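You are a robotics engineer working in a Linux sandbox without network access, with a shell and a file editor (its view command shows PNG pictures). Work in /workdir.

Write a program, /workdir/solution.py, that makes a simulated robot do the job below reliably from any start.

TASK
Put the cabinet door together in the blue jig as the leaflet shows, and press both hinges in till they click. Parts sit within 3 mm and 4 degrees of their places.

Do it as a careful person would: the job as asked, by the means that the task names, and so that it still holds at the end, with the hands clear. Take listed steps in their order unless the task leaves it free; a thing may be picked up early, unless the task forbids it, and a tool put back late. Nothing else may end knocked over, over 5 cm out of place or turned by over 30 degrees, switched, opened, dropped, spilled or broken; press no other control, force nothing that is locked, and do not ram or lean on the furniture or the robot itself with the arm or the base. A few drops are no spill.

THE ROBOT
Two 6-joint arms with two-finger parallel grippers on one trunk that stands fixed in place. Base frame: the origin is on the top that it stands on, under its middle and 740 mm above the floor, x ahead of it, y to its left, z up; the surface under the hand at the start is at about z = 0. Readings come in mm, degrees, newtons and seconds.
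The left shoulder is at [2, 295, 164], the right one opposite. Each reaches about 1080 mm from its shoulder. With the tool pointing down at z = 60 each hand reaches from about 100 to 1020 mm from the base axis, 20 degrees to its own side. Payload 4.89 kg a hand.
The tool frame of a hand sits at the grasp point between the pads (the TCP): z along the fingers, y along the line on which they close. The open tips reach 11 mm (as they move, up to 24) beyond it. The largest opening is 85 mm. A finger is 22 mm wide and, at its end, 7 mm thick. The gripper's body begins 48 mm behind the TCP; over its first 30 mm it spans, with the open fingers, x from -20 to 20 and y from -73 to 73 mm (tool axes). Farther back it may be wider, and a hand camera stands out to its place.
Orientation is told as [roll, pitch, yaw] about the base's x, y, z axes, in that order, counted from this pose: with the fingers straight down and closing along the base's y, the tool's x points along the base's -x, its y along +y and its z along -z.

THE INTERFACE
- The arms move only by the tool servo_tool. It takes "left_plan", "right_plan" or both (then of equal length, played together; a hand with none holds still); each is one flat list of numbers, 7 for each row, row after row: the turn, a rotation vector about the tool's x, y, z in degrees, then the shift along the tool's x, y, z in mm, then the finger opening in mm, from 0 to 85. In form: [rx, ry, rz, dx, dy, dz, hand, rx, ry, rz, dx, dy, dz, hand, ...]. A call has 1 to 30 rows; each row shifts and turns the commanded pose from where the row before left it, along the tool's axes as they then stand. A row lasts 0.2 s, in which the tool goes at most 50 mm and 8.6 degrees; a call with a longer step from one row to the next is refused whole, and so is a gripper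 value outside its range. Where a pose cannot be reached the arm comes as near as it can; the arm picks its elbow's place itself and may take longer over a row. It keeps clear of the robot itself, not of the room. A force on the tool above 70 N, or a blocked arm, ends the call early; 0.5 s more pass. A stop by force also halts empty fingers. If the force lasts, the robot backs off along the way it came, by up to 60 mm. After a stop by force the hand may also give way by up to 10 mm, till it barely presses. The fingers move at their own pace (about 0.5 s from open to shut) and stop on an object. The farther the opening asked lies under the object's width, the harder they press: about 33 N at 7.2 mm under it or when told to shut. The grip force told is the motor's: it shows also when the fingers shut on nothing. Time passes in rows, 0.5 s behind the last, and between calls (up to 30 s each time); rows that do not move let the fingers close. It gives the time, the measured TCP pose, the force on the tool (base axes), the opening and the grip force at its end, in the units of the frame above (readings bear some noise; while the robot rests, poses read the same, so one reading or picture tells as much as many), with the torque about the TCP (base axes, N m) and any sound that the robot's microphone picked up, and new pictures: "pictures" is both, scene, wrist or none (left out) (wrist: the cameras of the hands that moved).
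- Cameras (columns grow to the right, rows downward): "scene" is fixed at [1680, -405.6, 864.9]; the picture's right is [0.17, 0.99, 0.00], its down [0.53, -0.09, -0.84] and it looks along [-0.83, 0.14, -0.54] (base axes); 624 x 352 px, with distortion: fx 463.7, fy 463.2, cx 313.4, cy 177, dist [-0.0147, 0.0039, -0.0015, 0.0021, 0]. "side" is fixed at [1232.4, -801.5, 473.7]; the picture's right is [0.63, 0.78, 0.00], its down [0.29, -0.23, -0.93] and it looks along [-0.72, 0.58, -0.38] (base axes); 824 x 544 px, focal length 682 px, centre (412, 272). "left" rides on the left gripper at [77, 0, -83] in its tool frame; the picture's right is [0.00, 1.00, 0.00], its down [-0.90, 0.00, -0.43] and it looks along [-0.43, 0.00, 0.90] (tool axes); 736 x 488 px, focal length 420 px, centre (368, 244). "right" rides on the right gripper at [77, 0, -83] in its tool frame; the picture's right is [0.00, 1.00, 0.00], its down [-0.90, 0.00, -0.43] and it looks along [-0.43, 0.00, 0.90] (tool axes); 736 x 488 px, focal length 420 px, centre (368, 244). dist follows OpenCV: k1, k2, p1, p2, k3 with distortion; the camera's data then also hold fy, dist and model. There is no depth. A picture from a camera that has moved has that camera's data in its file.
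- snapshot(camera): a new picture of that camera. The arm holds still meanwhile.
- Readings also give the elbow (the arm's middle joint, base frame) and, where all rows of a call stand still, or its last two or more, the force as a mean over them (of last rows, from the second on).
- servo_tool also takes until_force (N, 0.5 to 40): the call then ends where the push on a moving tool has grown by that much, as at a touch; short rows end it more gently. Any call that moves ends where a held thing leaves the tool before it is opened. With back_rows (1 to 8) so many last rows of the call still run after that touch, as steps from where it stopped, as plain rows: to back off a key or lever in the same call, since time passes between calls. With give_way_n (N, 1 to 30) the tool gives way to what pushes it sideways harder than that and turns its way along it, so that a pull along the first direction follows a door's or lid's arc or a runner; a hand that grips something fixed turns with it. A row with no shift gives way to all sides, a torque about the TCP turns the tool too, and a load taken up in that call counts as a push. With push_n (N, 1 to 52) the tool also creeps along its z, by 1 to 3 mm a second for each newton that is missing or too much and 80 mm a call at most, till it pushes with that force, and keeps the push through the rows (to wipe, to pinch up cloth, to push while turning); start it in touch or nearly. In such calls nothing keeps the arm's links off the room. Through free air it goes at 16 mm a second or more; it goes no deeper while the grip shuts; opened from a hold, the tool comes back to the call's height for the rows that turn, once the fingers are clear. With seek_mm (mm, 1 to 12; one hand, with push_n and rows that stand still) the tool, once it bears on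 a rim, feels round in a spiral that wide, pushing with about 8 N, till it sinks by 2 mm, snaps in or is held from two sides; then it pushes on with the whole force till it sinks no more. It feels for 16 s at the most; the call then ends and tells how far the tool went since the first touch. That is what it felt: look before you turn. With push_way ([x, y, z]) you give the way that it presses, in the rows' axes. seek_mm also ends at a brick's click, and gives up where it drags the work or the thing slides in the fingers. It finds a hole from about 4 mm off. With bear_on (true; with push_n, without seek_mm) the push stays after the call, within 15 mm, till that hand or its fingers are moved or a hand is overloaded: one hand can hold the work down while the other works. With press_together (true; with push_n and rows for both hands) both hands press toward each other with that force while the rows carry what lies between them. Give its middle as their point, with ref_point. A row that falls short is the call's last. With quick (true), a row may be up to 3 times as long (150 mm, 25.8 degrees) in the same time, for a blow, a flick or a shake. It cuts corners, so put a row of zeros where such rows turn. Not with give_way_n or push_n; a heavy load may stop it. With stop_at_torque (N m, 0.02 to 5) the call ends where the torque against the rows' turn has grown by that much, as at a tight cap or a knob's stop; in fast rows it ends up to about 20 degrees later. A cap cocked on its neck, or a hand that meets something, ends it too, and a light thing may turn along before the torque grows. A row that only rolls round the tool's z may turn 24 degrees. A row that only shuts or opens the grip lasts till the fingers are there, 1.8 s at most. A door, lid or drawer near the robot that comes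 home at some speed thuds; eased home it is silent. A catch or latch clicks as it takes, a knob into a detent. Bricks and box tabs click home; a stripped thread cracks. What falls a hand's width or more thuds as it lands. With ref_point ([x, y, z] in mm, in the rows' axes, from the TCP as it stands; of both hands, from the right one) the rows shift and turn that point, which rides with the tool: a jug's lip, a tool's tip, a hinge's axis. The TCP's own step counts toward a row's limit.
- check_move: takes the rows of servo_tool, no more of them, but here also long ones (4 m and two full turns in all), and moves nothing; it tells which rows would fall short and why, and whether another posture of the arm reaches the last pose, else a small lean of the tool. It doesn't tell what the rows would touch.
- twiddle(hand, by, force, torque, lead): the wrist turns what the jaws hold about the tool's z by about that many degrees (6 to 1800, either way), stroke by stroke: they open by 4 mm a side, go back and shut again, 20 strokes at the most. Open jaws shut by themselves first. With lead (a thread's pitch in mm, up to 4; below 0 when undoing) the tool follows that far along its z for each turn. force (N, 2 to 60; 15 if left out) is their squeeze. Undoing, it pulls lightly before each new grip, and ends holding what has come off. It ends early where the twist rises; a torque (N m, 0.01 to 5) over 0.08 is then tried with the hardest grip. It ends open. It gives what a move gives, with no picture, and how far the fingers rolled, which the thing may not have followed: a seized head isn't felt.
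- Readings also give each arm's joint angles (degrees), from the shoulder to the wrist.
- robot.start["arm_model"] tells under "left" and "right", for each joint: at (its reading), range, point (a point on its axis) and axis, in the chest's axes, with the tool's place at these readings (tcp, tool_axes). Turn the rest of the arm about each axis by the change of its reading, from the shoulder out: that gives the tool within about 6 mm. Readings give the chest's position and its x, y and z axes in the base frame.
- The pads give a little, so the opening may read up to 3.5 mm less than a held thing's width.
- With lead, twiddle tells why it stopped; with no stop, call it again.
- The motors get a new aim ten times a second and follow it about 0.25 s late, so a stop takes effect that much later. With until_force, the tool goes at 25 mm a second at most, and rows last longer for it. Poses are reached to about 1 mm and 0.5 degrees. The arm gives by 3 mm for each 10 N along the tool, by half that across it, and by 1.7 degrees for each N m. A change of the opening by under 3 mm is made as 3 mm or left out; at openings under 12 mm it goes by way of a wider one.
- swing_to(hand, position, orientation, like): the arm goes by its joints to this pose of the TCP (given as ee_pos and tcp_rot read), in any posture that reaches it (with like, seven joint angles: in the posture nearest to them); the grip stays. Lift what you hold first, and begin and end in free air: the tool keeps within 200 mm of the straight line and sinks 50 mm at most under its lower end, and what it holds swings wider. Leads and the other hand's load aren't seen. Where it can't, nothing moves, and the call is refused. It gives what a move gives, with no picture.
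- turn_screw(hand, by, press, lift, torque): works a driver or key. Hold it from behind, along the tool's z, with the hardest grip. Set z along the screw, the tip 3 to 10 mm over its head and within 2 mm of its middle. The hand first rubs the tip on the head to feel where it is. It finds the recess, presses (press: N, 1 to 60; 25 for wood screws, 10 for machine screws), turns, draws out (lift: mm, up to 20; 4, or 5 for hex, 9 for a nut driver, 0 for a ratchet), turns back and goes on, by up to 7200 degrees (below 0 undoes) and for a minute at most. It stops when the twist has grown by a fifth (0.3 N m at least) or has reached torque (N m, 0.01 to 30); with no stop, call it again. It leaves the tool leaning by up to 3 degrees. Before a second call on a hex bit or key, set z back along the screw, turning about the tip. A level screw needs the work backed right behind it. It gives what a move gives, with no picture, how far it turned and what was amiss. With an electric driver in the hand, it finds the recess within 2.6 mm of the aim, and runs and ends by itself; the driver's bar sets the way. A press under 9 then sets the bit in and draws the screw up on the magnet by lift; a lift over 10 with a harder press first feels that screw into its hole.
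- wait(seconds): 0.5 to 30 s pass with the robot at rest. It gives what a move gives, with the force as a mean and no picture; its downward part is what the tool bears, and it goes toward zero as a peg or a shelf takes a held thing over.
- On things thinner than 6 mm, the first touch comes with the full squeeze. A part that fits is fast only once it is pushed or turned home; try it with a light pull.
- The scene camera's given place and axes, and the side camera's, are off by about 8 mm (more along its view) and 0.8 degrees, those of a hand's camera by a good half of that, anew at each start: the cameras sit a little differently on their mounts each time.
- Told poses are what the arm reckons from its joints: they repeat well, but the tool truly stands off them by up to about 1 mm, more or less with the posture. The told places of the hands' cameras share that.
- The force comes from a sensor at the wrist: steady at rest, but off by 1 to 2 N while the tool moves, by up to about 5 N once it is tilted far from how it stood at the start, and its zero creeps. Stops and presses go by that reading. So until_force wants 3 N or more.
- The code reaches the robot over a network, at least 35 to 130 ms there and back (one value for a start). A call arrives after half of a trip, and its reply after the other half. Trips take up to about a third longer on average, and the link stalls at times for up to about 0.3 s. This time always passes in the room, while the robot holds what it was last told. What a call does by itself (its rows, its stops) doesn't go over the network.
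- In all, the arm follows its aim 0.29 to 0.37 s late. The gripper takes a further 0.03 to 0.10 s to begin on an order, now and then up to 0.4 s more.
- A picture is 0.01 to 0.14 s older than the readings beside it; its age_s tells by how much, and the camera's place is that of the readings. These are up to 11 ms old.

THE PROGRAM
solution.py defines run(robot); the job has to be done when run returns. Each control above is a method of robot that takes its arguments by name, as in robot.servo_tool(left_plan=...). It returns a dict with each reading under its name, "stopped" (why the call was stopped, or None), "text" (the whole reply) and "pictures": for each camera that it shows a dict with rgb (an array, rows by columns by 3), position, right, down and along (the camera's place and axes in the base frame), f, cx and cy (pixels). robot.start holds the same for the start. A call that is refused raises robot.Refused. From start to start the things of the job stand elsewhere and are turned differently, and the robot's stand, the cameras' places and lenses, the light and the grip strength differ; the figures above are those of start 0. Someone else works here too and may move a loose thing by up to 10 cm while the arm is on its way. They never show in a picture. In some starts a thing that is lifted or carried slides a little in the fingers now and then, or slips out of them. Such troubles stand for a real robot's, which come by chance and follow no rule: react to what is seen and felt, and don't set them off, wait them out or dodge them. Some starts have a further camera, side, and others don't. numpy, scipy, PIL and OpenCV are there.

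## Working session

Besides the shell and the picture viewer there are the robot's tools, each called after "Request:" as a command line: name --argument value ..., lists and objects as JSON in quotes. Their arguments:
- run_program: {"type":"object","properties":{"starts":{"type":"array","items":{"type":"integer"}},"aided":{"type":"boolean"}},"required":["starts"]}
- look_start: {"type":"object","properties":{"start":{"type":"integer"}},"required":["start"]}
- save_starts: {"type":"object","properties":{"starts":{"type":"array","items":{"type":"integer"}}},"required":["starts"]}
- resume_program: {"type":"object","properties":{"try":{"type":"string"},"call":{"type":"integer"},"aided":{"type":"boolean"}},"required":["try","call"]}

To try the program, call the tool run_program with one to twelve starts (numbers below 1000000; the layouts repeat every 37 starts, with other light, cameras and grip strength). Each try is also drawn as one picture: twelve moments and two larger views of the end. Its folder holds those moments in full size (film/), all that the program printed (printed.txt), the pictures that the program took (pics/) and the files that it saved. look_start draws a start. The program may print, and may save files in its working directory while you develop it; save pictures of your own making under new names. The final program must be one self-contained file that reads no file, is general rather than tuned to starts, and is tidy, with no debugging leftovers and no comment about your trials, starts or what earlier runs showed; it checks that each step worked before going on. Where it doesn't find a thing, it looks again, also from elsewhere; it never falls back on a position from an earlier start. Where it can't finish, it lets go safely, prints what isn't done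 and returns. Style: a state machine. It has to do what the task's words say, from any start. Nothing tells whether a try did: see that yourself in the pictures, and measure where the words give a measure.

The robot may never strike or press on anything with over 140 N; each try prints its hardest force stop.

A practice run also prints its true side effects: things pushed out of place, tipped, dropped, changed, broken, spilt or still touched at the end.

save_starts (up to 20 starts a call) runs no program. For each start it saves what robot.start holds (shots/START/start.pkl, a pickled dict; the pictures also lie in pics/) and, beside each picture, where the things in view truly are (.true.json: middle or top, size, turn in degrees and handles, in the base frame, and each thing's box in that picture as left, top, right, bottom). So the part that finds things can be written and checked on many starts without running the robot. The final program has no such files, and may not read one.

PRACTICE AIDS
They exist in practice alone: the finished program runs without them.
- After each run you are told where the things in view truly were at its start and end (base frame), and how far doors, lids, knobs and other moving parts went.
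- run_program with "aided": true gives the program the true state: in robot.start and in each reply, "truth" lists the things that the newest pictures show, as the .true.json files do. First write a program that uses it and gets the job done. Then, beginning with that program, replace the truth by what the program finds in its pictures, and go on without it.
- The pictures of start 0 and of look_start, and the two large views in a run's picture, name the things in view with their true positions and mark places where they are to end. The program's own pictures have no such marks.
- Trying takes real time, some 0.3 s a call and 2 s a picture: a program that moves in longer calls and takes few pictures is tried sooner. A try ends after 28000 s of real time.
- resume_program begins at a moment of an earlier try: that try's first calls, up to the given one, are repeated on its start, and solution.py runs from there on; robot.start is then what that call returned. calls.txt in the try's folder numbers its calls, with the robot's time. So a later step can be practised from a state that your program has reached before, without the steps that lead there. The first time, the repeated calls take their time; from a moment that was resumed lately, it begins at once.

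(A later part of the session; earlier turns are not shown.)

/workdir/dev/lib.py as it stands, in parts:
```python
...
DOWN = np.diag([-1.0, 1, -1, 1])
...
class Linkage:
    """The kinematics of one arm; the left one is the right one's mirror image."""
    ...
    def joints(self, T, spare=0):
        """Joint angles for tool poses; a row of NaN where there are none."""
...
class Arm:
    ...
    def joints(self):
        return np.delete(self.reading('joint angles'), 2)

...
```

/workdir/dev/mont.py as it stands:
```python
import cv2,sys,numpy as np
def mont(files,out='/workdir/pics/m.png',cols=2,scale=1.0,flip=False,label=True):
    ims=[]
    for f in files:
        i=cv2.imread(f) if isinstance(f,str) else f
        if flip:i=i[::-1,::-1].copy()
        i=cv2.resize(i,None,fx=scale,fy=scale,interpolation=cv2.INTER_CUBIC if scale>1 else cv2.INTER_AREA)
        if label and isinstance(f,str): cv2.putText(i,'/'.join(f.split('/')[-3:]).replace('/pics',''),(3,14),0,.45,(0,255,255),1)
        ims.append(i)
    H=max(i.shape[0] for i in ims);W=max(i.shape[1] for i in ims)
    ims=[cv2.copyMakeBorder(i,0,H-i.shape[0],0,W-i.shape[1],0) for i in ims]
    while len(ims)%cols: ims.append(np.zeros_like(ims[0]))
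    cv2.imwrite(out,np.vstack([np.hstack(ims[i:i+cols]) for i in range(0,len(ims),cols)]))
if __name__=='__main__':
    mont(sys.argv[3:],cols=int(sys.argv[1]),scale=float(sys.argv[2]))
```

```bash
cd /workdir; cat /tmp/top.txt; cat > dev/h1.py <<'E'
from data import *
for s in (1,2):
    log,base=pickle.load(open(f'/workdir/runs/021_start{s}/hyst.pkl','rb'))
    L=Linkage('right',pickle.load(open(f'/workdir/shots/{s}/start.pkl','rb')))
    np.set_printoptions(precision=3)
    prev=None
    for aim,tool,j,f,t,rest,ts in log:
        qc,q=L.joints(np.stack([aim,tool]))
        if prev is not None: print(rest,'%.1f'%(ts-prev[2]),'dqc',qc-prev[0],'dq',q-prev[1],'lag',qc-q,f)
        prev=qc,q,ts
E
python dev/h1.py
```

```text
  PID USER      PR  NI    VIRT    RES    SHR S  %CPU  %MEM     TIME+ COMMAND
    1 root      10 -10   68568  15300  10036 S   0.0   0.4   1:02.10 process_a+
    2 root      20   0       0      0      0 S   0.0   0.0   0:00.01 kthreadd
    3 root      20   0       0      0      0 S   0.0   0.0   0:00.00 pool_work+
    4 root       0 -20       0      0      0 I   0.0   0.0   0:00.00 kworker/R+
    5 root       0 -20       0      0      0 I   0.0   0.0   0:00.00 kworker/R+
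    6 root       0 -20       0      0      0 I   0.0   0.0   0:00.00 kworker/R+
    7 root       0 -20       0      0      0 I   0.0   0.0   0:00.00 kworker/R+
    8 root       0 -20       0      0      0 I   0.0   0.0   0:00.00 kworker/R+
--
  PID USER      PR  NI    VIRT    RES    SHR S  %CPU  %MEM     TIME+ COMMAND
 4520 agent     20   0   18552  14816   8816 S   0.9   0.4   0:00.29 python3.13
 4512 agent     20   0   18552  14696   8704 S   0.8   0.4   0:00.29 python3.13
  440 root      20   0   31840  26228   5648 S   0.8   0.6   1:40.71 python3.13
    1 root      10 -10   68588  15316  10036 S   0.7   0.4   1:02.25 process_a+
 3194 root      20   0       0      0      0 I   0.5   0.0   0:27.33 kdamond.0
 4515 agent     20   0  407484  96660  47552 S   0.4   2.4   0:01.49 python3.13
 4523 agent     20   0  407476  96656  47556 S   0.4   2.4   0:01.29 python3.13
   15 root      20   0       0      0      0 I   0.0   0.0   0:01.60 rcu_preem+
--
  PID USER      PR  NI    VIRT    RES    SHR S  %CPU  %MEM     TIME+ COMMAND
 4512 agent     20   0   18552  14704   8704 S   1.0   0.4   0:00.49 python3.13
 4520 agent     20   0   18552  14852   8816 S   1.0   0.4   0:00.49 python3.13
  440 root      20   0   31840  26228   5648 S   0.8   0.6   1:40.88 python3.13
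    1 root      10 -10   68552  15308  10036 S   0.7   0.4   1:02.40 process_a+
 3194 root      20   0       0      0      0 I   0.4   0.0   0:27.42 kdamond.0
   41 root      20   0       0      0      0 S   0.0   0.0   0:00.91 kcompactd0
 3906 root      20   0       0      0      0 I   0.0   0.0   0:00.48 kworker/0+
 3927 root      20   0       0      0      0 I   0.0   0.0   0:00.32 kworker/1+
3 1.5 dqc [0.03 0.03 0.03 0.15 0.15 0.15] dq [-0.042  0.115 -0.119 -0.004 -0.    -0.042] lag [ 0.098  0.022 -0.042 -0.028  0.18   0.138] [0.3 0.  0.1]
3 1.5 dqc [0.03 0.03 0.03 0.15 0.15 0.15] dq [-0.057  0.126  0.031  0.158 -0.    -0.057] lag [ 0.185 -0.074 -0.043 -0.036  0.33   0.346] [0.  0.1 0.7]
3 1.5 dqc [0.03 0.03 0.03 0.15 0.15 0.15] dq [ 0.253 -0.109  0.156  0.312  0.658  0.75 ] lag [-0.038  0.065 -0.17  -0.198 -0.178 -0.255] [0.3 0.5 0.6]
3 1.5 dqc [0.03 0.03 0.03 0.15 0.15 0.15] dq [-0.067  0.101 -0.077  0.025 -0.001 -0.067] lag [ 0.059 -0.006 -0.062 -0.072 -0.027 -0.038] [-0.1  0.4  0.3]
3 1.5 dqc [0.03 0.03 0.03 0.15 0.15 0.15] dq [-0.012  0.104 -0.11  -0.005 -0.    -0.012] lag [ 0.101 -0.08   0.077  0.083  0.123  0.124] [0.2 0.1 0.4]
3 1.6 dqc [-0.03 -0.03 -0.03 -0.15 -0.15 -0.15] dq [ 0.024 -0.097  0.103  0.006  0.     0.024] lag [ 0.047 -0.013 -0.056 -0.073 -0.027 -0.05 ] [0.6 0.3 1.1]
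3 1.5 dqc [-0.03 -0.03 -0.03 -0.15 -0.15 -0.15] dq [0. 0. 0. 0. 0. 0.] lag [ 0.017 -0.043 -0.086 -0.223 -0.177 -0.2  ] [0.4 0.4 1.1]
3 1.5 dqc [-0.03 -0.03 -0.03 -0.15 -0.15 -0.15] dq [ 0.04  -0.16   0.116 -0.044  0.     0.04 ] lag [-0.053  0.087 -0.232 -0.329 -0.327 -0.39 ] [0.5 0.4 0.4]
3 1.5 dqc [-0.03 -0.03 -0.03 -0.15 -0.15 -0.15] dq [-0.19   0.022 -0.047 -0.291 -0.657 -0.687] lag [ 0.107  0.035 -0.215 -0.188  0.18   0.147] [0.8 0.3 0.2]
3 1.5 dqc [-0.03 -0.03 -0.03 -0.15 -0.15 -0.15] dq [ 0.006  0.025 -0.184 -0.159  0.     0.006] lag [ 0.071 -0.02  -0.061 -0.179  0.03  -0.009] [ 1.1  0.4 -0.1]
3 1.6 dqc [-0.03 -0.03 -0.03 -0.15 -0.15 -0.15] dq [ 0.067 -0.101  0.092 -0.009  0.     0.067] lag [-0.026  0.051 -0.183 -0.32  -0.12  -0.226] [0.7 0.4 0.3]
3 1.5 dqc [-0.03 -0.03 -0.03 -0.15 -0.15 -0.15] dq [ 0.027 -0.109  0.114  0.004  0.     0.027] lag [-0.083  0.13  -0.326 -0.474 -0.27  -0.403] [0.9 0.2 0.2]
3 1.5 dqc [-0.03 -0.03 -0.03 -0.15 -0.15 -0.15] dq [ 0.032  0.32  -0.424 -0.567 -0.187 -0.469] lag [-0.145 -0.219  0.067 -0.057 -0.233 -0.084] [0.5 0.3 0.2]
3 1.5 dqc [-0.03 -0.03 -0.03 -0.15 -0.15 -0.15] dq [-0.234 -0.287  0.324  0.22  -0.464 -0.234] lag [ 0.06   0.037 -0.286 -0.428  0.081 -0.001] [0.6 0.7 0.2]
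3 1.5 dqc [-0.03 -0.03 -0.03 -0.15 -0.15 -0.15] dq [ 0.027 -0.004 -0.157 -0.161 -0.     0.027] lag [ 0.002  0.011 -0.159 -0.417 -0.069 -0.178] [0.8 0.7 0.2]
3 1.5 dqc [0.03 0.03 0.03 0.15 0.15 0.15] dq [0. 0. 0. 0. 0. 0.] lag [ 0.032  0.041 -0.129 -0.267  0.081 -0.028] [0.6 0.7 0.2]
3 1.6 dqc [0.03 0.03 0.03 0.15 0.15 0.15] dq [-0.07   0.063  0.089  0.151  0.    -0.07 ] lag [ 0.132  0.009 -0.188 -0.268  0.231  0.192] [0.7 0.6 0.2]
3 1.5 dqc [0.03 0.03 0.03 0.15 0.15 0.15] dq [ 0.12   0.123 -0.145 -0.205  0.462  0.619] lag [ 0.042 -0.084 -0.013  0.087 -0.081 -0.278] [ 0.3  0.8 -0.3]
3 1.5 dqc [0.03 0.03 0.03 0.15 0.15 0.15] dq [-0.024  0.098 -0.075  0.023  0.    -0.024] lag [ 0.096 -0.153  0.092  0.213  0.068 -0.104] [-0.1  0.4  0.1]
3 2.4 dqc [0.03 0.03 0.03 0.15 0.15 0.15] dq [ 0.049 -0.078  0.175  0.56   0.189  0.049] lag [ 0.077 -0.045 -0.053 -0.196  0.03  -0.003] [-0.2  0.8  0.2]
3 2.3 dqc [0.03 0.03 0.03 0.15 0.15 0.15] dq [0.    0.001 0.014 0.015 0.    0.   ] lag [ 0.107 -0.015 -0.037 -0.061  0.18   0.147] [0.  0.3 0.2]
3 1.5 dqc [0.03 0.03 0.03 0.15 0.15 0.15] dq [-0.066  0.107  0.049  0.156 -0.    -0.066] lag [ 0.203 -0.092 -0.056 -0.067  0.33   0.364] [-0.1  0.7  1. ]
0 1.0 dqc [-0.122 -0.099 -0.308  0.384 -0.493 -0.49 ] dq [-0.02  -0.095 -0.328  0.228 -0.275 -0.02 ] lag [ 0.101 -0.096 -0.035  0.09   0.113 -0.106] [ 0.  -0.1 -0.3]
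1 1.1 dqc [-0.023  0.057  0.283 -0.94   0.001  0.528] dq [-0.004  0.007  0.32  -0.787  0.085  0.497] lag [ 0.081 -0.046 -0.073 -0.063  0.029 -0.074] [0.5 0.1 0.4]
3 1.5 dqc [ 0.147  0.007 -0.171 -0.054 -0.031 -1.626] dq [ 0.178 -0.033 -0.249 -0.283  0.008 -1.622] lag [ 0.05  -0.007  0.005  0.166 -0.01  -0.078] [ 0.3 -0.2  0.4]
0 0.9 dqc [-0.31  -0.256  0.207  0.335 -0.149  0.986] dq [-0.305 -0.353  0.458  0.756 -0.283  0.797] lag [ 0.046  0.09  -0.246 -0.254  0.124  0.111] [0.4 0.4 0.5]
1 1.2 dqc [ 0.265  0.322 -0.092 -0.78   0.324  0.392] dq [ 0.291  0.4   -0.173 -0.989  0.497  0.588] lag [ 0.021  0.013 -0.164 -0.045 -0.049 -0.086] [0.1 0.1 0.2]
3 1.5 dqc [-0.019 -0.263 -0.     0.262 -0.661 -0.745] dq [ 0.004 -0.288 -0.032  0.431 -0.682 -0.695] lag [-0.002  0.038 -0.133 -0.214 -0.028 -0.136] [0.4 0.2 0.4]
0 0.9 dqc [-0.011  0.167  0.012  0.388  0.279 -0.24 ] dq [-0.192  0.158 -0.012  0.145  0.    -0.092] lag [ 0.178  0.047 -0.109  0.029  0.25  -0.285] [0.3 0.2 0. ]
1 1.1 dqc [ 0.065  0.04  -0.119  0.395  0.297  0.842] dq [ 0.254  0.035 -0.118  0.608  0.754  0.651] lag [-0.011  0.052 -0.11  -0.184 -0.207 -0.094] [ 0.  -0.2  0.1]
3 1.5 dqc [-0.27  -0.123  0.075 -0.712  0.046  0.366] dq [-0.387 -0.242  0.232 -0.524 -0.275  0.116] lag [ 0.107  0.17  -0.267 -0.372  0.114  0.157] [ 0.7  0.4 -0.1]
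0 1.0 dqc [ 0.343  0.179 -0.143  0.688 -0.48  -0.893] dq [ 0.463  0.494 -0.534  0.198 -0.38  -0.535] lag [-0.013 -0.145  0.124  0.119  0.013 -0.201] [-0.2 -0.2  0. ]
1 1.1 dqc [-0.068 -0.157  0.165 -1.046  0.15   0.343] dq [-0.19  -0.458  0.566 -0.51   0.142 -0.193] lag [ 0.109  0.156 -0.278 -0.417  0.02   0.335] [0.3 0.2 0. ]
3 1.5 dqc [-0.037  0.107  0.073 -0.439  0.072 -0.16 ] dq [ 0.17   0.174 -0.012 -0.488  0.278  0.167] lag [-0.098  0.089 -0.192 -0.369 -0.186  0.008] [0.  0.3 0.2]
0 1.1 dqc [-0.131 -0.065 -0.103  0.612 -0.292  0.167] dq [-0.222  0.032 -0.193  0.352 -0.314  0.279] lag [-0.007 -0.007 -0.102 -0.11  -0.163 -0.105] [ 0.   0.4 -0.3]
1 1.1 dqc [ 0.356  0.109 -0.109  0.354  0.442 -0.067] dq [ 0.346  0.01  -0.003  0.607  0.221 -0.151] lag [ 0.002  0.091 -0.207 -0.362  0.058 -0.02 ] [0.1 0.2 0.3]
3 1.5 dqc [-0.165 -0.181  0.104  0.388  0.113  0.293] dq [-0.355  0.079 -0.225 -0.232  0.052  0.145] lag [ 0.193 -0.168  0.122  0.258  0.118  0.128] [0.2 0.7 0.3]
0 0.9 dqc [-0.199  0.014  0.1   -0.231  0.701 -1.012] dq [-0.167 -0.235  0.327  0.015  0.635 -0.666] lag [ 0.161  0.081 -0.105  0.012  0.185 -0.218] [-0.1  0.3  0.4]
1 1.2 dqc [-0.006  0.12   0.041  0.231 -0.568  0.592] dq [ 0.045  0.176  0.031  0.389 -0.464  0.443] lag [ 0.11   0.025 -0.095 -0.146  0.081 -0.069] [0.3 0.  0.8]
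3 1.5 dqc [ 0.058 -0.17  -0.145 -0.926 -0.231 -0.031] dq [ 0.1   -0.304 -0.002 -0.821 -0.273  0.199] lag [ 0.068  0.158 -0.238 -0.251  0.123 -0.299] [ 0.9  0.5 -0.2]
0 0.9 dqc [ 0.007  0.033  0.096  0.751 -0.386  0.551] dq [-0.059  0.245 -0.159  0.329 -0.379  0.442] lag [ 0.135 -0.054  0.017  0.171  0.115 -0.189] [ 0.4 -0.1  0.2]
1 1.2 dqc [ 0.019  0.    -0.196  0.387  0.1    0.147] dq [ 0.196 -0.095 -0.011  0.769  0.299  0.195] lag [-0.042  0.041 -0.168 -0.211 -0.084 -0.238] [0.1 0.1 0.6]
3 1.5 dqc [ 0.075  0.025  0.158 -0.863  0.347 -0.673] dq [-0.156  0.054  0.116 -0.949  0.083 -1.157] lag [ 0.188  0.012 -0.126 -0.125  0.181  0.245] [0.3 0.3 0.1]
0 0.9 dqc [-0.119  0.158  0.029  0.249 -0.058  0.689] dq [-0.094  0.091  0.079  0.173 -0.006  1.006] lag [ 0.163  0.08  -0.177 -0.048  0.129 -0.072] [0.2 0.3 0.4]
1 1.1 dqc [-0.016 -0.104 -0.055 -0.433  0.371 -0.642] dq [ 0.175 -0.03  -0.129 -0.381  0.606 -0.721] lag [-0.027  0.006 -0.102 -0.1   -0.106  0.008] [0.2 0.2 0.2]
3 1.5 dqc [-0.118  0.013 -0.025 -0.364 -0.545  0.766] dq [-0.197  0.041 -0.018 -0.254 -0.661  0.796] lag [ 0.052 -0.021 -0.109 -0.211  0.01  -0.022] [0.3 0.6 0.3]
3 1.5 dqc [0.03 0.03 0.03 0.15 0.15 0.15] dq [-0.085  0.063 -0.043  0.02  -0.    -0.085] lag [ 0.244  0.054 -0.029  0.119  0.352  0.384] [ 0.  -0.3 -0.5]
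3 1.5 dqc [0.03 0.03 0.03 0.15 0.15 0.15] dq [ 0.176 -0.199  0.292  0.522  0.326  0.173] lag [ 0.098  0.283 -0.291 -0.253  0.176  0.361] [-0.1 -0.2 -0.4]
3 1.5 dqc [0.03 0.03 0.03 0.15 0.15 0.15] dq [ 0.062  0.265 -0.148 -0.093  0.243  0.463] lag [ 0.066  0.047 -0.113 -0.011  0.083  0.048] [-0.5 -0.2 -0.2]
3 1.6 dqc [0.03 0.03 0.03 0.15 0.15 0.15] dq [-0.067  0.045 -0.027  0.019 -0.    -0.067] lag [ 0.163  0.032 -0.057  0.12   0.234  0.265] [-0.5  0.  -0.2]
3 1.5 dqc [0.03 0.03 0.03 0.15 0.15 0.15] dq [ 0.135 -0.137  0.238  0.526  0.33   0.129] lag [ 0.058  0.199 -0.264 -0.256  0.053  0.286] [ 0.1  0.1 -0.2]
3 1.5 dqc [-0.03 -0.03 -0.03 -0.15 -0.15 -0.15] dq [ 0.064 -0.088  0.08  -0.009  0.001  0.064] lag [-0.036  0.257 -0.374 -0.397 -0.097  0.071] [ 0.1  0.1 -0.2]
3 1.5 dqc [-0.03 -0.03 -0.03 -0.15 -0.15 -0.15] dq [-0.178  0.195 -0.291 -0.519 -0.331 -0.172] lag [ 0.112  0.032 -0.114 -0.027  0.083  0.093] [-0.2  0.3 -0.2]
3 1.5 dqc [-0.03 -0.03 -0.03 -0.15 -0.15 -0.15] dq [ 0.091 -0.093 -0.076 -0.17   0.     0.091] lag [-0.009  0.095 -0.067 -0.007 -0.067 -0.148] [-0.1  0.   0. ]
3 1.5 dqc [-0.03 -0.03 -0.03 -0.15 -0.15 -0.15] dq [ 0.043 -0.058  0.068  0.009  0.     0.043] lag [-0.082  0.123 -0.165 -0.166 -0.217 -0.341] [0.1 0.  0. ]
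3 1.6 dqc [-0.03 -0.03 -0.03 -0.15 -0.15 -0.15] dq [-0.132  0.182 -0.247 -0.438 -0.243 -0.63 ] lag [ 0.02  -0.089  0.053  0.122 -0.125  0.139] [ 0.3  0.1 -0.3]
3 1.5 dqc [-0.03 -0.03 -0.03 -0.15 -0.15 -0.15] dq [ 0.055 -0.108  0.084 -0.025 -0.     0.055] lag [-0.065 -0.011 -0.061 -0.003 -0.274 -0.065] [ 0.1  0.  -0.2]
3 1.5 dqc [-0.03 -0.03 -0.03 -0.15 -0.15 -0.15] dq [-0.008 -0.189  0.115  0.166 -0.378 -0.009] lag [-0.086  0.148 -0.206 -0.32  -0.047 -0.207] [ 0.2 -0.2  0. ]
3 1.5 dqc [-0.03 -0.03 -0.03 -0.15 -0.15 -0.15] dq [-0.175  0.2   -0.29  -0.521 -0.325 -0.177] lag [ 0.059 -0.082  0.054  0.051  0.128 -0.18 ] [ 0.  -0.3 -0.1]
3 1.5 dqc [-0.03 -0.03 -0.03 -0.15 -0.15 -0.15] dq [ 0.04  -0.102  0.048 -0.057  0.002 -0.46 ] lag [-0.011 -0.01  -0.024 -0.041 -0.024  0.13 ] [ 0.4 -0.1 -0.1]
3 1.5 dqc [-0.03 -0.03 -0.03 -0.15 -0.15 -0.15] dq [ 0.076 -0.08   0.102  0.022 -0.     0.076] lag [-0.117  0.04  -0.156 -0.214 -0.174 -0.096] [ 0.2 -0.2  0.2]
3 1.6 dqc [0.03 0.03 0.03 0.15 0.15 0.15] dq [-0.067  0.1   -0.106 -0.006  0.    -0.067] lag [-0.021 -0.03  -0.021 -0.058 -0.024  0.12 ] [-0.1  0.1  0.3]
3 1.5 dqc [0.03 0.03 0.03 0.15 0.15 0.15] dq [-0.064  0.089 -0.067  0.022  0.    -0.064] lag [ 0.073 -0.089  0.076  0.07   0.125  0.334] [ 0.2 -0.3  0.1]
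3 1.5 dqc [0.03 0.03 0.03 0.15 0.15 0.15] dq [ 0.186 -0.195  0.287  0.526  0.322  0.688] lag [-0.083  0.136 -0.181 -0.306 -0.047 -0.204] [0.3 0.2 0.3]
3 1.5 dqc [0.03 0.03 0.03 0.15 0.15 0.15] dq [-0.076  0.082 -0.046  0.037 -0.    -0.076] lag [ 0.023  0.084 -0.106 -0.193  0.103  0.023] [0.1 0.3 0. ]
3 1.5 dqc [0.03 0.03 0.03 0.15 0.15 0.15] dq [-0.134 -0.018  0.119  0.1   -0.    -0.134] lag [ 0.187  0.132 -0.195 -0.143  0.254  0.307] [0.1 0.  0.2]
3 1.5 dqc [0.03 0.03 0.03 0.15 0.15 0.15] dq [0. 0. 0. 0. 0. 0.] lag [ 0.217  0.162 -0.165  0.007  0.404  0.457] [-0.1 -0.1 -0.1]
3 1.6 dqc [0.03 0.03 0.03 0.15 0.15 0.15] dq [ 0.162  0.138 -0.131  0.04   0.448  0.561] lag [ 0.085  0.055 -0.004  0.117  0.106  0.046] [0.4 0.2 0.3]
0 0.9 dqc [-0.122 -0.099 -0.308  0.384 -0.493 -0.49 ] dq [-0.128 -0.058 -0.345  0.37  -0.468 -0.529] lag [0.091 0.014 0.033 0.131 0.082 0.085] [ 0.3 -0.3 -0.6]
1 1.1 dqc [-0.023  0.057  0.283 -0.94   0.001  0.528] dq [-0.061 -0.083  0.477 -0.651 -0.185  0.441] lag [ 0.129  0.155 -0.161 -0.158  0.267  0.173] [ 0.6 -0.3  0.1]
3 1.5 dqc [ 0.147  0.007 -0.171 -0.054 -0.031 -1.626] dq [ 0.059  0.049 -0.149 -0.109  0.002 -1.641] lag [ 0.216  0.112 -0.182 -0.103  0.234  0.187] [ 0.  -0.2  0.2]
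0 1.0 dqc [-0.31  -0.256  0.207  0.335 -0.149  0.986] dq [-0.06  -0.166  0.074  0.241  0.151  1.14 ] lag [-0.033  0.022 -0.05  -0.009 -0.066  0.033] [-0.1  0.  -0.3]
1 1.1 dqc [ 0.265  0.322 -0.092 -0.78   0.324  0.392] dq [ 0.116  0.159  0.089 -0.506  0.105  0.214] lag [ 0.116  0.185 -0.231 -0.283  0.153  0.21 ] [ 0.4 -0.3 -0.1]
3 1.5 dqc [-0.019 -0.263 -0.     0.262 -0.661 -0.745] dq [ 0.179 -0.1   -0.185 -0.048 -0.376 -0.321] lag [-0.082  0.022 -0.046  0.028 -0.132 -0.215] [ 0.3 -0.4  0.2]
0 0.9 dqc [-0.011  0.167  0.012  0.388  0.279 -0.24 ] dq [-0.239  0.244 -0.092  0.147  0.003 -0.739] lag [ 0.146 -0.055  0.058  0.269  0.143  0.284] [-0.1  0.1  0.2]
1 1.1 dqc [ 0.065  0.04  -0.119  0.395  0.297  0.842] dq [ 0.162  0.006 -0.079  0.502  0.355  1.263] lag [ 0.049 -0.021  0.017  0.162  0.085 -0.137] [ 0.   0.2 -0.1]
3 1.5 dqc [-0.27  -0.123  0.075 -0.712  0.046  0.366] dq [-0.261 -0.142  0.051 -0.622  0.084  0.139] lag [ 0.04  -0.003  0.041  0.073  0.046  0.09 ] [0.3 0.3 0. ]
0 1.0 dqc [ 0.343  0.179 -0.143  0.688 -0.48  -0.893] dq [ 0.415  0.126 -0.034  0.91  -0.383 -0.882] lag [-0.032  0.05  -0.067 -0.149 -0.051  0.08 ] [-0.1 -0.3 -0.3]
1 1.1 dqc [-0.068 -0.157  0.165 -1.046  0.15   0.343] dq [-0.285 -0.187  0.176 -1.193 -0.213  0.309] lag [ 0.185  0.08  -0.078 -0.002  0.311  0.114] [ 0.3  0.3 -0.1]
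3 1.6 dqc [-0.037  0.107  0.073 -0.439  0.072 -0.16 ] dq [ 0.121 -0.034  0.227 -0.13   0.429  0.121] lag [ 0.026  0.221 -0.232 -0.312 -0.046 -0.166] [ 0.6 -0.1 -0.5]
0 0.9 dqc [-0.131 -0.065 -0.103  0.612 -0.292  0.167] dq [-0.148  0.143 -0.348  0.033 -0.376 -0.149] lag [0.043 0.013 0.013 0.267 0.039 0.149] [ 0.5  0.3 -0.4]
1 1.1 dqc [ 0.356  0.109 -0.109  0.354  0.442 -0.067] dq [ 0.292  0.115 -0.152  0.478  0.272 -0.203] lag [0.107 0.006 0.056 0.144 0.21  0.285] [ 0.4  0.1 -0.3]
3 1.6 dqc [-0.165 -0.181  0.104  0.388  0.113  0.293] dq [-0.066 -0.137  0.118  0.412  0.324  0.434] lag [ 0.008 -0.038  0.043  0.12  -0.001  0.144] [ 0.3  0.3 -0.7]
0 0.9 dqc [-0.199  0.014  0.1   -0.231  0.701 -1.012] dq [-0.393  0.006  0.018 -0.346  0.345 -0.891] lag [ 0.202 -0.03   0.125  0.235  0.354  0.023] [ 0.2  0.4 -0.2]
1 1.1 dqc [-0.006  0.12   0.041  0.231 -0.568  0.592] dq [ 0.106 -0.134  0.406  0.642 -0.347  0.604] lag [ 0.09   0.224 -0.24  -0.177  0.133  0.011] [0.3 0.1 0.2]
3 1.5 dqc [ 0.058 -0.17  -0.145 -0.926 -0.231 -0.031] dq [ 0.248  0.004 -0.356 -1.107  0.106  0.248] lag [-0.1    0.05  -0.028  0.004 -0.204 -0.268] [ 0.7  0.  -0.6]
0 0.9 dqc [ 0.007  0.033  0.096  0.751 -0.386  0.551] dq [-0.154  0.011  0.111  0.654 -0.67   0.247] lag [ 0.062  0.071 -0.043  0.101  0.08   0.037] [ 0.2 -0.6 -0.1]
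1 1.1 dqc [ 0.019  0.    -0.196  0.387  0.1    0.147] dq [ 0.08   0.126 -0.296  0.207  0.241  0.08 ] lag [ 0.    -0.055  0.057  0.281 -0.061  0.104] [-0.1 -0.1  0. ]
3 1.5 dqc [ 0.075  0.025  0.158 -0.863  0.347 -0.673] dq [ 0.008 -0.142  0.358 -0.489  0.189 -0.494] lag [ 0.067  0.112 -0.143 -0.094  0.097 -0.076] [ 0.2 -0.1 -0.4]
0 1.0 dqc [-0.119  0.158  0.029  0.249 -0.058  0.689] dq [-0.141  0.231 -0.064  0.168 -0.002  0.359] lag [ 0.089  0.039 -0.05  -0.013  0.041  0.254] [ 0.2  0.2 -0.5]
1 1.1 dqc [-0.016 -0.104 -0.055 -0.433  0.371 -0.642] dq [ 0.086 -0.123  0.008 -0.352  0.381 -0.413] lag [-0.012  0.058 -0.113 -0.093  0.031  0.024] [ 0.3  0.  -0.2]
3 1.5 dqc [-0.118  0.013 -0.025 -0.364 -0.545  0.766] dq [-0.056  0.024 -0.085 -0.492 -0.338  0.939] lag [-0.075  0.047 -0.053  0.034 -0.176 -0.149] [0.4 0.3 0. ]
```

```bash
cd /workdir; cat > dev/h1.py <<'E'
from data import *
for s in (1,2):
    log,base=pickle.load(open(f'/workdir/runs/021_start{s}/hyst.pkl','rb'))
    np.set_printoptions(precision=2)
    eu=lambda T:Rotation.from_matrix((T@DOWN)[:3,:3]).as_euler('xyz',degrees=True)
    for aim,tool,j,f,t,rest,ts in log:
        print(rest,aim[:3,3],tool[:3,3],eu(aim),eu(tool))
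E
python dev/h1.py
```

```text
3 [ 471.31 -180.54  329.77] [ 471.  -180.7  329.3] [ -0.     0.17 134.88] [ -0.1   0.2 134.8]
3 [ 471.91 -180.8   329.54] [ 472.  -180.8  329.4] [ -0.     0.35 134.76] [ -0.1   0.2 134.8]
3 [ 472.5  -181.06  329.31] [ 473.1 -181.   328.4] [ -0.     0.52 134.64] [ -0.1   0.2 134.8]
3 [ 473.09 -181.32  329.08] [ 473.  -181.8  328.5] [ -0.01   0.7  134.52] [  0.    0.9 134.3]
3 [ 473.69 -181.57  328.85] [ 474.  -182.1  328.4] [ -0.01   0.87 134.4 ] [  0.    0.9 134.3]
3 [ 474.28 -181.83  328.63] [ 474.8 -182.   328.5] [ -0.01   1.05 134.28] [  0.    0.9 134.3]
3 [ 473.69 -181.57  328.85] [ 474.  -182.   328.4] [ -0.01   0.87 134.4 ] [  0.    0.9 134.3]
3 [ 473.09 -181.32  329.08] [ 474.  -182.   328.4] [ -0.01   0.7  134.52] [  0.    0.9 134.3]
3 [ 472.5  -181.06  329.31] [ 472.7 -182.   328.6] [ -0.     0.52 134.64] [  0.    0.9 134.3]
3 [ 471.91 -180.8   329.54] [ 471.9 -180.9  328.3] [ -0.     0.35 134.76] [ -0.1   0.2 134.8]
3 [ 471.31 -180.54  329.77] [ 472.1 -180.8  329.4] [ -0.     0.17 134.88] [ -0.1   0.2 134.8]
3 [ 470.72 -180.28  330.  ] [ 471.1 -180.5  329.4] [ -0.   0. 135.] [ -0.1   0.2 134.8]
3 [ 470.12 -180.02  330.24] [ 470.2 -180.5  329.3] [ -0.    -0.17 135.12] [ -0.1   0.2 134.8]
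3 [ 469.52 -179.76  330.47] [ 470.3 -179.4  329.4] [ -0.    -0.35 135.24] [  0.2  -0.2 135.3]
3 [ 468.93 -179.5   330.71] [ 469.5 -179.5  329.3] [ -0.01  -0.52 135.36] [ -0.2  -0.5 135.3]
3 [ 468.33 -179.24  330.96] [ 469.4 -179.3  330.4] [ -0.01  -0.7  135.48] [ -0.2  -0.5 135.3]
3 [ 468.93 -179.5   330.71] [ 469.4 -179.3  330.4] [ -0.01  -0.52 135.36] [ -0.2  -0.5 135.3]
3 [ 469.52 -179.76  330.47] [ 470.1 -179.7  329.4] [ -0.    -0.35 135.24] [ -0.2  -0.5 135.3]
3 [ 470.12 -180.02  330.24] [ 470.2 -180.7  329.3] [ -0.    -0.17 135.12] [  0.2  -0.2 134.8]
3 [ 470.72 -180.28  330.  ] [ 471.  -180.7  329.2] [ -0.   0. 135.] [  0.2  -0.2 134.8]
3 [ 471.31 -180.54  329.77] [ 472.3 -180.8  329.3] [ -0.     0.17 134.88] [ -0.1   0.2 134.8]
3 [ 471.91 -180.8   329.54] [ 472.3 -180.8  329.2] [ -0.     0.35 134.76] [ -0.1   0.2 134.8]
3 [ 472.5  -181.06  329.31] [ 473.3 -181.1  328.2] [ -0.     0.52 134.64] [ -0.1   0.2 134.8]
0 [ 475.13 -179.27  333.44] [ 475.2 -179.6  332.2] [ -0.93   0.51 135.  ] [ -0.8   0.3 134.8]
1 [ 470.32 -180.65  328.88] [ 470.7 -181.1  328. ] [  0.17  -0.15 134.46] [  0.2  -0.2 134.3]
3 [ 470.22 -179.34  330.19] [ 469.8 -179.9  329.9] [  0.05  -0.12 136.23] [  0.2  -0.2 136.1]
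0 [ 471.11 -181.01  331.04] [ 470.9 -180.9  330.1] [ -0.35  -0.05 134.93] [ -0.5  -0.1 135. ]
1 [ 468.44 -180.91  327.92] [ 468.  -181.4  326.7] [  0.68  -0.29 134.81] [  0.8  -0.3 134.7]
3 [ 468.19 -178.25  330.47] [ 468.4 -178.3  330. ] [ -0.11  -0.59 135.53] [ -0.2  -0.5 135.4]
0 [ 470.53 -178.97  329.7 ] [ 470.3 -179.4  329.1] [ -0.15  -0.24 135.76] [ -0.2  -0.5 135.3]
1 [ 472.81 -179.16  331.11] [ 473.1 -179.9  330.9] [ -0.4    0.26 134.99] [ -0.4   0.5 134.9]
3 [ 470.39 -182.17  330.19] [ 470.6 -182.5  329.9] [  0.19  -0.04 134.35] [ -0.1   0.  134.4]
0 [ 472.41 -176.76  331.21] [ 472.8 -176.5  330.9] [ -0.61  -0.11 135.59] [ -0.5  -0.2 135.4]
1 [ 467.4  -179.23  329.22] [ 467.9 -179.9  328.8] [  0.37  -0.54 135.17] [  0.1  -0.4 135.4]
3 [ 465.79 -180.24  327.02] [ 466.  -180.2  326.7] [  0.93  -0.8  135.29] [  0.8  -0.5 135.4]
0 [ 468.84 -179.29  329.44] [ 469.  -179.9  328.7] [  0.12  -0.64 135.  ] [  0.2  -0.5 134.9]
1 [ 470.03 -178.    330.12] [ 470.3 -177.7  329.7] [  0.04  -0.08 135.42] [ -0.2   0.  135.4]
3 [ 471.46 -179.49  331.34] [ 472.1 -180.4  330.6] [ -0.3    0.26 134.96] [ -0.1   0.  134.9]
0 [ 471.66 -184.12  329.99] [ 471.4 -184.7  329.7] [  0.37   0.67 135.78] [  0.3   0.5 135.4]
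1 [ 472.22 -181.57  329.07] [ 472.7 -182.   328.7] [  0.01   0.23 135.18] [ -0.1   0.2 135. ]
3 [ 468.09 -181.11  330.05] [ 467.8 -181.2  329.7] [  0.41  -0.29 135.27] [  0.2  -0.3 134.9]
0 [ 470.42 -178.79  330.28] [ 470.4 -179.4  329.7] [ -0.32  -0.29 134.72] [ -0.2  -0.5 134.4]
1 [ 472.88 -178.46  332.65] [ 472.8 -178.5  331.9] [ -0.77   0.09 134.6 ] [ -0.8   0.2 134.4]
3 [ 468.77 -180.38  329.57] [ 469.3 -181.   328.8] [  0.3   -0.15 135.34] [  0.2  -0.3 135.4]
0 [ 470.55 -180.66  328.49] [ 470.3 -181.5  327.7] [  0.22  -0.16 134.54] [  0.2  -0.3 134.3]
1 [ 469.16 -182.75  329.05] [ 469.1 -183.   328.4] [  0.65   0.01 135.16] [  0.7   0.1 135.2]
3 [ 467.74 -181.68  328.54] [ 468.4 -181.9  327.8] [  0.67  -0.63 134.27] [  0.6  -0.6 134.2]
3 [ 471.31 -180.54  329.77] [ 471.  -180.8  329.6] [ -0.     0.17 134.88] [ -0.1   0.  134.9]
3 [ 471.91 -180.8   329.54] [ 471.8 -181.3  329.5] [ -0.     0.35 134.76] [ -0.1   0.  134.9]
3 [ 472.5  -181.06  329.31] [ 471.7 -181.3  329.5] [ -0.     0.52 134.64] [ -0.3   0.5 134.9]
3 [ 473.09 -181.32  329.08] [ 472.7 -181.6  328.5] [ -0.01   0.7  134.52] [  0.    0.6 134.5]
3 [ 473.69 -181.57  328.85] [ 473.3 -182.   328.4] [ -0.01   0.87 134.4 ] [  0.    0.6 134.5]
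3 [ 474.28 -181.83  328.63] [ 473.8 -182.2  328.4] [ -0.01   1.05 134.28] [ -0.2   1.1 134.5]
3 [ 473.69 -181.57  328.85] [ 472.9 -181.9  328.4] [ -0.01   0.87 134.4 ] [ -0.2   1.1 134.5]
3 [ 473.09 -181.32  329.08] [ 473.  -181.9  328.4] [ -0.01   0.7  134.52] [  0.    0.6 134.5]
3 [ 472.5  -181.06  329.31] [ 472.  -181.4  329.5] [ -0.     0.52 134.64] [  0.    0.6 134.5]
3 [ 471.91 -180.8   329.54] [ 471.4 -181.2  329.4] [ -0.     0.35 134.76] [  0.    0.6 134.5]
3 [ 471.31 -180.54  329.77] [ 471.5 -181.2  329.3] [ -0.     0.17 134.88] [  0.2   0.2 135. ]
3 [ 470.72 -180.28  330.  ] [ 470.5 -181.   329.4] [  0.   0. 135.] [  0.2   0.2 135. ]
3 [ 470.12 -180.02  330.24] [ 469.8 -179.6  330.2] [ -0.    -0.17 135.12] [ -0.2   0.  135. ]
3 [ 469.52 -179.76  330.47] [ 469.9 -179.6  330.2] [ -0.    -0.35 135.24] [  0.   -0.5 135. ]
3 [ 468.93 -179.5   330.71] [ 469.  -179.5  330.5] [ -0.01  -0.52 135.36] [  0.   -0.5 135.5]
3 [ 468.33 -179.24  330.96] [ 468.1 -179.1  330.3] [ -0.01  -0.7  135.48] [  0.   -0.5 135.5]
3 [ 468.93 -179.5   330.71] [ 469.1 -179.4  330.4] [ -0.01  -0.52 135.36] [  0.   -0.5 135.5]
3 [ 469.52 -179.76  330.47] [ 470.  -179.7  330.3] [ -0.    -0.35 135.24] [  0.   -0.5 135.5]
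3 [ 470.12 -180.02  330.24] [ 469.9 -179.6  330.3] [ -0.    -0.17 135.12] [ -0.2   0.  135. ]
3 [ 470.72 -180.28  330.  ] [ 470.8 -180.   330.1] [  0.   0. 135.] [ -0.2   0.  135. ]
3 [ 471.31 -180.54  329.77] [ 471.2 -181.   329.4] [ -0.     0.17 134.88] [ -0.2   0.  135. ]
3 [ 471.91 -180.8   329.54] [ 471.2 -181.   329.4] [ -0.     0.35 134.76] [ -0.2   0.  135. ]
3 [ 472.5  -181.06  329.31] [ 472.1 -181.4  329.5] [ -0.     0.52 134.64] [  0.    0.4 134.6]
0 [ 475.13 -179.27  333.44] [ 475.  -179.7  333.6] [ -0.93   0.51 135.  ] [ -0.9   0.4 135. ]
1 [ 470.32 -180.65  328.88] [ 470.1 -180.6  329. ] [  0.17  -0.15 134.46] [ -0.1  -0.3 134.5]
3 [ 470.22 -179.34  330.19] [ 470.2 -180.1  329.7] [  0.05  -0.12 136.23] [ -0.1  -0.3 136.2]
0 [ 471.12 -181.01  331.04] [ 470.8 -181.1  330.8] [ -0.35  -0.05 134.93] [ -0.3   0.  135. ]
1 [ 468.44 -180.91  327.92] [ 468.4 -181.2  327.9] [  0.68  -0.29 134.81] [  0.4  -0.3 134.9]
3 [ 468.19 -178.25  330.47] [ 467.6 -178.3  330.2] [ -0.11  -0.59 135.53] [  0.   -0.5 135.4]
0 [ 470.53 -178.97  329.7 ] [ 470.3 -179.6  329.3] [ -0.15  -0.24 135.76] [  0.   -0.5 135.9]
1 [ 472.81 -179.16  331.11] [ 472.4 -179.3  330.8] [ -0.4    0.26 134.99] [ -0.3   0.1 134.8]
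3 [ 470.39 -182.17  330.19] [ 470.4 -182.3  330.4] [  0.19  -0.04 134.35] [  0.2  -0.1 134.4]
0 [ 472.41 -176.76  331.21] [ 472.5 -176.7  331.3] [ -0.61  -0.11 135.59] [ -0.7   0.  135.7]
1 [ 467.4  -179.23  329.22] [ 467.3 -179.4  329.2] [  0.37  -0.54 135.17] [  0.2  -0.8 135.1]
3 [ 465.79 -180.24  327.02] [ 465.6 -180.7  327.3] [  0.93  -0.8  135.29] [  0.7  -0.6 135.1]
0 [ 468.84 -179.29  329.44] [ 467.9 -179.7  329.2] [  0.12  -0.64 135.  ] [  0.3  -0.8 135.1]
1 [ 470.03 -178.    330.12] [ 469.9 -178.   330.4] [  0.04  -0.08 135.42] [  0.   -0.3 135.6]
3 [ 471.46 -179.49  331.34] [ 471.3 -179.6  331.2] [ -0.3    0.26 134.96] [ -0.2   0.2 135.1]
0 [ 471.66 -184.12  329.99] [ 471.8 -184.2  330.4] [  0.37   0.67 135.78] [  0.3   0.3 135.6]
1 [ 472.21 -181.57  329.07] [ 471.5 -181.9  329.1] [  0.01   0.23 135.18] [ -0.2   0.2 135.1]
3 [ 468.09 -181.11  330.05] [ 467.6 -181.3  330.2] [  0.41  -0.29 135.27] [  0.5  -0.1 135.1]
0 [ 470.42 -178.79  330.28] [ 469.8 -179.1  330.3] [ -0.32  -0.29 134.72] [ -0.3  -0.4 134.7]
1 [ 472.88 -178.46  332.65] [ 472.2 -178.9  332.2] [ -0.77   0.09 134.6 ] [ -0.5   0.  134.7]
3 [ 468.77 -180.38  329.57] [ 468.4 -180.6  329.4] [  0.3   -0.15 135.34] [  0.2  -0.2 135.2]
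0 [ 470.55 -180.66  328.49] [ 470.6 -181.2  328.4] [  0.22  -0.16 134.54] [  0.2  -0.2 134.7]
1 [ 469.16 -182.75  329.05] [ 468.8 -182.6  328.7] [  0.65   0.01 135.16] [  0.6   0.  135.2]
3 [ 467.74 -181.68  328.54] [ 467.1 -182.   328.4] [  0.67  -0.63 134.27] [  0.8  -0.5 134.2]
```

```bash
cd /workdir; awk '/STATE choose 1538/,/STATE check/' runs/020_start2/printed.txt | cut -c1-150 | awk '/STATE line_up/{s=1} /STATE insert/{s=0} !(s&&/^lead/)' | head -150
```

```text
STATE choose 1538.70 766
choose bored stile [0.] [  0.   40.  215.5]
STATE locate 1538.70 766
   bored stile [   0.  -125.7   39.6] x [ 1.  0. -0.] up [-0. -0.  1.] sup 0.92 408 cover 0.98
STATE plan 1550.60 772
plan right line_up 4.92 43.00 [-0.    0.   12.29] [ 0.  0. -1.] [-1.  0. -0.] [ -0.    39.58 215.5   -0.     0.     0.14]
STATE take 1550.60 772
there bored stile 1.00 92.00 1.00 [ 0.   -0.36  0.7   0.07  0.    0.  ]
there bored stile 1.00 48.00 1.00 [ 0.   -0.25  0.7   0.05  0.12  0.  ]
gripped 18.80 [-0.3 -1.2  0.3] [ 0.48 -0.19  0.21 -0.03  0.16  0.1 ]
lifted 18.80 [-0.7 -0.5 -2.2]
STATE carry 1569.30 780
STATE line_up 1576.00 783
measured [ 0.03  0.08  0.8  -0.88 -0.23  0.11] sup 0.91 461 kit 0.91
gate 0 [ -0.78 -26.19  36.43  -0.02  -0.15  -0.13]
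measured [ 0.6  -0.54  0.4   0.73 -0.09 -0.07] sup 0.94 764 kit 0.89
gate 1 [ 0.38  0.01 12.52  0.11  0.06  0.36]
STATE insert 1620.60 808
lead [-0.78 -0.42  7.71  0.01  0.16 -0.14] [-0.49  0.63  0.6 ] [ 0.07  0.06 -0.09]
lead [-1.44  0.23  4.72  0.01  0.26  0.06] [-0.14 -0.14  0.8 ] [0.05 0.13 0.  ]
lead [-0.78  0.17  1.82  0.01  0.16 -0.04] [-0.56  0.14  1.2 ] [ 0.1   0.11 -0.07]
lead [-0.39 -0.17  0.62  0.11 -0.04 -0.14] [0.71 1.95 7.51] [ 0.12 -0.06 -0.12]
measured [ 0.08 -0.35  0.67  0.41 -0.03  0.1 ] sup 0.90 406 kit 0.93
seated [-0.32 -0.43  1.29  0.53 -0.06 -0.1 ]
STATE release 1638.00 820
released [-0.44 -0.51  1.4   0.65 -0.06 -0.13] 0.94
STATE choose 1652.10 826
choose hinge [-2.49 -1.86 -2.65 -3.22] [ 85.   30.5 221.5]
STATE locate 1652.10 826
   hinge [ 235.2 -109.9   26.2] x [-0.    1.    0.01] up [0.01 0.01 1.  ] sup 0.84 545 cover 0.82
STATE plan 1663.00 831
plan right line_up 2.85 39.80 [27.    0.   37.39] [ 0.  0. -1.] [1. 0. 0.] [ 84.58  30.37 222.89  69.85 -69.73  69.14]
STATE take 1663.00 831
there hinge 0.89 258.59 0.89 [ 0.27  0.14 -0.02 -0.05 -0.02 -0.12]
there hinge 0.80 225.54 0.89 [ 0.    0.29  0.15 -0.17 -0.25 -0.24]
gripped 16.00 [-0.9 -0.7 -0.2] [-0.13  0.03  0.48  0.25 -0.22 -0.12]
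lifted 16.00 [-0.9 -0.4 -1.2]
STATE carry 1677.40 838
STATE line_up 1682.10 839
measured [ 0.39  0.    0.69 -0.19 -0.34 -0.65] sup 0.65 387 kit 0.56
gate 0 [ -0.15 -44.88  -0.34  -0.12  -0.41   0.05]
measured [ 0.32  0.58  0.73  0.23 -0.22 -0.27] sup 0.71 566 kit 0.77
gate 1 [  0.5  -16.04  -0.22  -0.1    0.37  -0.34]
STATE insert 1736.70 865
lead [  0.1  -10.59  -0.8    0.08  -0.18   0.26] [-0.35 -0.07  0.5 ] [-0.06 -0.02 -0.06]
lead [ 0.25 -9.22 -0.75 -0.17 -0.18  0.36] [ 0.   -5.52  2.48] [-0.18 -0.01  0.03]
lead [-0.45 -4.17  0.31  0.38 -0.02  0.47] [-0.49 -1.78  4.69] [0.08 0.11 0.04]
lead [-0.14 -1.36  0.49  0.17 -0.1   0.36] [ 0.   -0.57  1.4 ] [0.06 0.03 0.01]
lead [-0.15 -0.41  0.44  0.09 -0.07  0.36] [-1.2  -3.47  1.69] [ 0.02  0.06 -0.02]
measured [ 0.38 -0.86  0.78  0.39  0.05  0.73] sup 0.57 355 kit 0.59
measured [ 0.1  -0.72  0.52  0.55  0.53  0.53] sup 0.69 568 kit 0.65
seated [ 0.71 -2.59  0.3   0.54 -0.7   0.5 ]
STATE release 1768.30 880
released [ 0.03 -3.43 -0.12  0.41 -0.64  0.08] 0.78
STATE choose 1785.40 886
STATE press 1785.40 886
squeeze 23.90 0.0 [ 0.2 -0.5  0.2] 0
squeeze 22.40 5.4 [ 0.4 -1.   0.2] 0
   # 896 ['heard: snap'] {'heard': 'snap'}
squeeze 21.30 30.5 [ 0.2 -1.1  0.6] 1
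STATE choose 1820.40 899
choose hinge [0.] [-85.   30.5 221.5]
STATE locate 1820.40 899
   hinge [ 417.2 -114.    20.4] x [ 0.91  0.13 -0.39] up [-0.39  0.06  0.92] sup 0.76 629 cover 0.87
STATE plan 1838.30 905
plan left lay_down 7.77 39.80 [14.81  0.   23.92] [ 0.5   0.   -0.87] [-0.87  0.   -0.5 ] [295.91  87.81  23.5    0.     0.   151.95]
STATE take 1858.30 907
there hinge 0.79 308.16 0.92 [ 0.34 -0.34  0.04 -0.25 -0.02  0.04]
there hinge 0.68 307.60 0.82 [ 0.15 -0.31  0.73 -0.48  0.    0.02]
gripped 16.00 [-1.  -0.7 -0.4] [ 0.17 -0.06  0.02  0.03  0.08 -0.05]
lifted 16.00 [-0.6  0.1 -1.5]
STATE carry 1877.30 915
STATE lay_down 1888.00 917
   # 918 ["stopped in row 15 (left hand): the force on the tool changed by as much as was asked; the commanded pose now lies on the row's line, as far
laid [ 0.21 -0.2  -0.34 -0.18 -0.21  0.09] stopped in row 15 (left hand): the force on the tool changed by as much as was asked; the commanded pose no
STATE choose 1896.60 920
choose hinge [0.] [-85.   30.5 221.5]
STATE locate 1901.20 921
   hinge [298.1  86.2  23.7] x [-0.88  0.47  0.  ] up [0.   0.01 1.  ] sup 0.71 584 cover 0.95
STATE plan 1915.60 926
plan right lay_down 8.10 39.80 [27.    0.   27.19] [ 0.  0. -1.] [-1.  0. -0.] [289.03  77.28  23.5   -0.     0.   -54.67]
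STATE take 1915.60 926
there hinge 0.88 272.29 1.00 [ 1.13 -1.38 -0.38 -0.14  0.11 -0.  ]
there hinge 0.46 287.88 0.99 [ 0.93 -1.44  0.35 -0.02  0.1   0.15]
not arrived None [ 0.17 -0.15  0.8   0.08  0.   -0.35]
again the fingers do not get round the hinge
STATE locate 1936.50 932
   hinge [298.2  86.   23.7] x [-0.89  0.46  0.02] up [0.02 0.01 1.  ] sup 0.73 578 cover 0.90
STATE plan 1949.80 936
plan right lay_down 8.09 39.80 [27.    0.   27.19] [ 0.  0. -1.] [-1.  0. -0.] [310.17 100.71  23.5   -0.    -0.   -63.66]
STATE take 1949.80 936
there hinge 0.83 272.77 1.00 [ 1.09 -1.57 -0.57 -0.06  0.36 -0.29]
there hinge 0.40 290.38 0.98 [ 0.81 -1.24  0.01  0.08  0.6   0.72]
not arrived None [ 0.13  0.41  1.48 -0.23  0.11 -0.16]
again the fingers do not get round the hinge
STATE locate 1976.70 943
   hinge [297.3  88.   24.2] x [-0.88  0.47  0.02] up [ 0.02 -0.01  1.  ] sup 0.74 604 cover 0.94
STATE plan 1988.10 948
plan right lay_down 8.08 39.80 [27.    0.   27.19] [ 0.  0. -1.] [-1.  0. -0.] [312.32 106.44  23.5   -0.     0.   -76.97]
STATE take 1988.10 948
there hinge 0.84 272.76 1.00 [-0.48 -0.33 -0.84  0.14  0.43  0.07]
there hinge 0.69 288.07 1.00 [-0.53 -0.32 -0.47  0.2   0.91  0.  ]
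gripped 16.00 [-0.7 -1.3  0. ] [ 0.33 -0.22  0.17  0.26  0.02  0.03]
lifted 16.00 [-0.7 -1.  -0.9]
STATE carry 2009.80 956
STATE lay_down 2017.40 957
   # 958 ["stopped in row 14 (right hand): the force on the tool changed by as much as was asked; the commanded pose now lies on the row's line, as fa
laid [ 0.05 -0.68  0.88 -0.04  0.09  0.21] stopped in row 14 (right hand): the force on the tool changed by as much as was asked; the commanded pose n
STATE choose 2025.80 960
choose hinge [0.] [-85.   30.5 221.5]
STATE locate 2025.80 960
   hinge [312.7 102.9  27.3] x [ 0.21 -0.93 -0.29] up [-0.29 -0.01  0.96] sup 0.83 551 cover 0.97
STATE plan 2035.10 964
plan right lay_down 8.04 39.80 [27.    0.   27.19] [ 0.  0. -1.] [-1.  0. -0.] [278.28 122.46  23.5   -0.     0.   -68.12]
STATE take 2035.10 964
there hinge 0.80 273.74 1.00 [ 0.52 -1.47 -0.15  0.15  0.14  0.04]
there hinge 0.57 287.83 1.00 [ 0.57 -1.58  0.16 -0.04  0.32 -0.04]
not arrived None [-0.16 -0.75  1.32  0.06  0.24 -0.01]
again the fingers do not get round the hinge
STATE locate 2058.50 970
   hinge [311.1 103.3  27.5] x [ 0.21 -0.93 -0.3 ] up [-0.3  -0.01  0.95] sup 0.70 554 cover 0.93
STATE plan 2069.40 975
plan right lay_down 8.05 39.80 [27.    0.   27.19] [ 0.  0. -1.] [-1.  0. -0.] [335.63 128.25  23.5   -0.    -0.   -93.24]
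STATE take 2069.40 975
there hinge 0.82 273.93 1.00 [ 1.06 -0.24  0.1   0.18 -0.04 -0.04]
there hinge 0.74 287.50 1.00 [ 1.37 -0.56  0.46  0.19  0.05  0.05]
gripped 16.00 [-0.7 -0.9  1.3] [-0.28  0.05 -0.14 -0.16 -0.12  0.03]
lifted 16.00 [-0.9 -1.2  0. ]
STATE carry 2088.80 982
STATE lay_down 2091.40 983
   # 984 ["stopped in row 14 (right hand): the force on the tool changed by as much as was asked; the commanded pose now lies on the row's line, as fa
laid [ 0.18  0.93 -0.41  0.18  0.02 -0.12] stopped in row 14 (right hand): the force on the tool changed by as much as was asked; the commanded pose n
STATE choose 2099.80 986
choose hinge [0.] [-85.   30.5 221.5]
STATE locate 2099.80 986
   hinge [335.4 121.7  28.9] x [-0.05 -0.94 -0.33] up [-0.33 -0.01  0.95] sup 0.67 562 cover 0.97
STATE plan 2110.60 990
plan right line_up 2.11 39.80 [33.19  0.   26.62] [-0.5   0.   -0.87] [-0.87  0.    0.5 ] [-85.9   29.48 221.56  69.78 -69.12  69.32]
STATE take 2110.60 990
there hinge 0.87 247.71 1.00 [ 0.51 -0.38 -0.66  0.17 -0.25 -0.22]
there hinge 0.74 257.10 1.00 [ 0.54 -0.36 -1.09  0.32 -0.41 -0.21]
gripped 16.00 [-0.7 -1.1  1.4] [ 0.67 -0.07  0.07  0.2  -0.29  0.15]
lifted 16.00 [-0.7 -0.9  0.6]
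STATE carry 2129.90 998
STATE line_up 2143.60 1001
measured [ 0.58 -0.49 -0.06  0.05 -2.1   0.13] sup 0.72 430 kit 0.73
gate 0 [ -0.13 -45.19   0.32   0.05   0.28  -0.01]
measured [-0.31 -0.11  0.16 -0.08  0.18 -0.21] sup 0.72 564 kit 0.88
gate 1 [  0.01 -15.97  -0.12  -0.19   0.     0.04]
STATE insert 2188.30 1025
```

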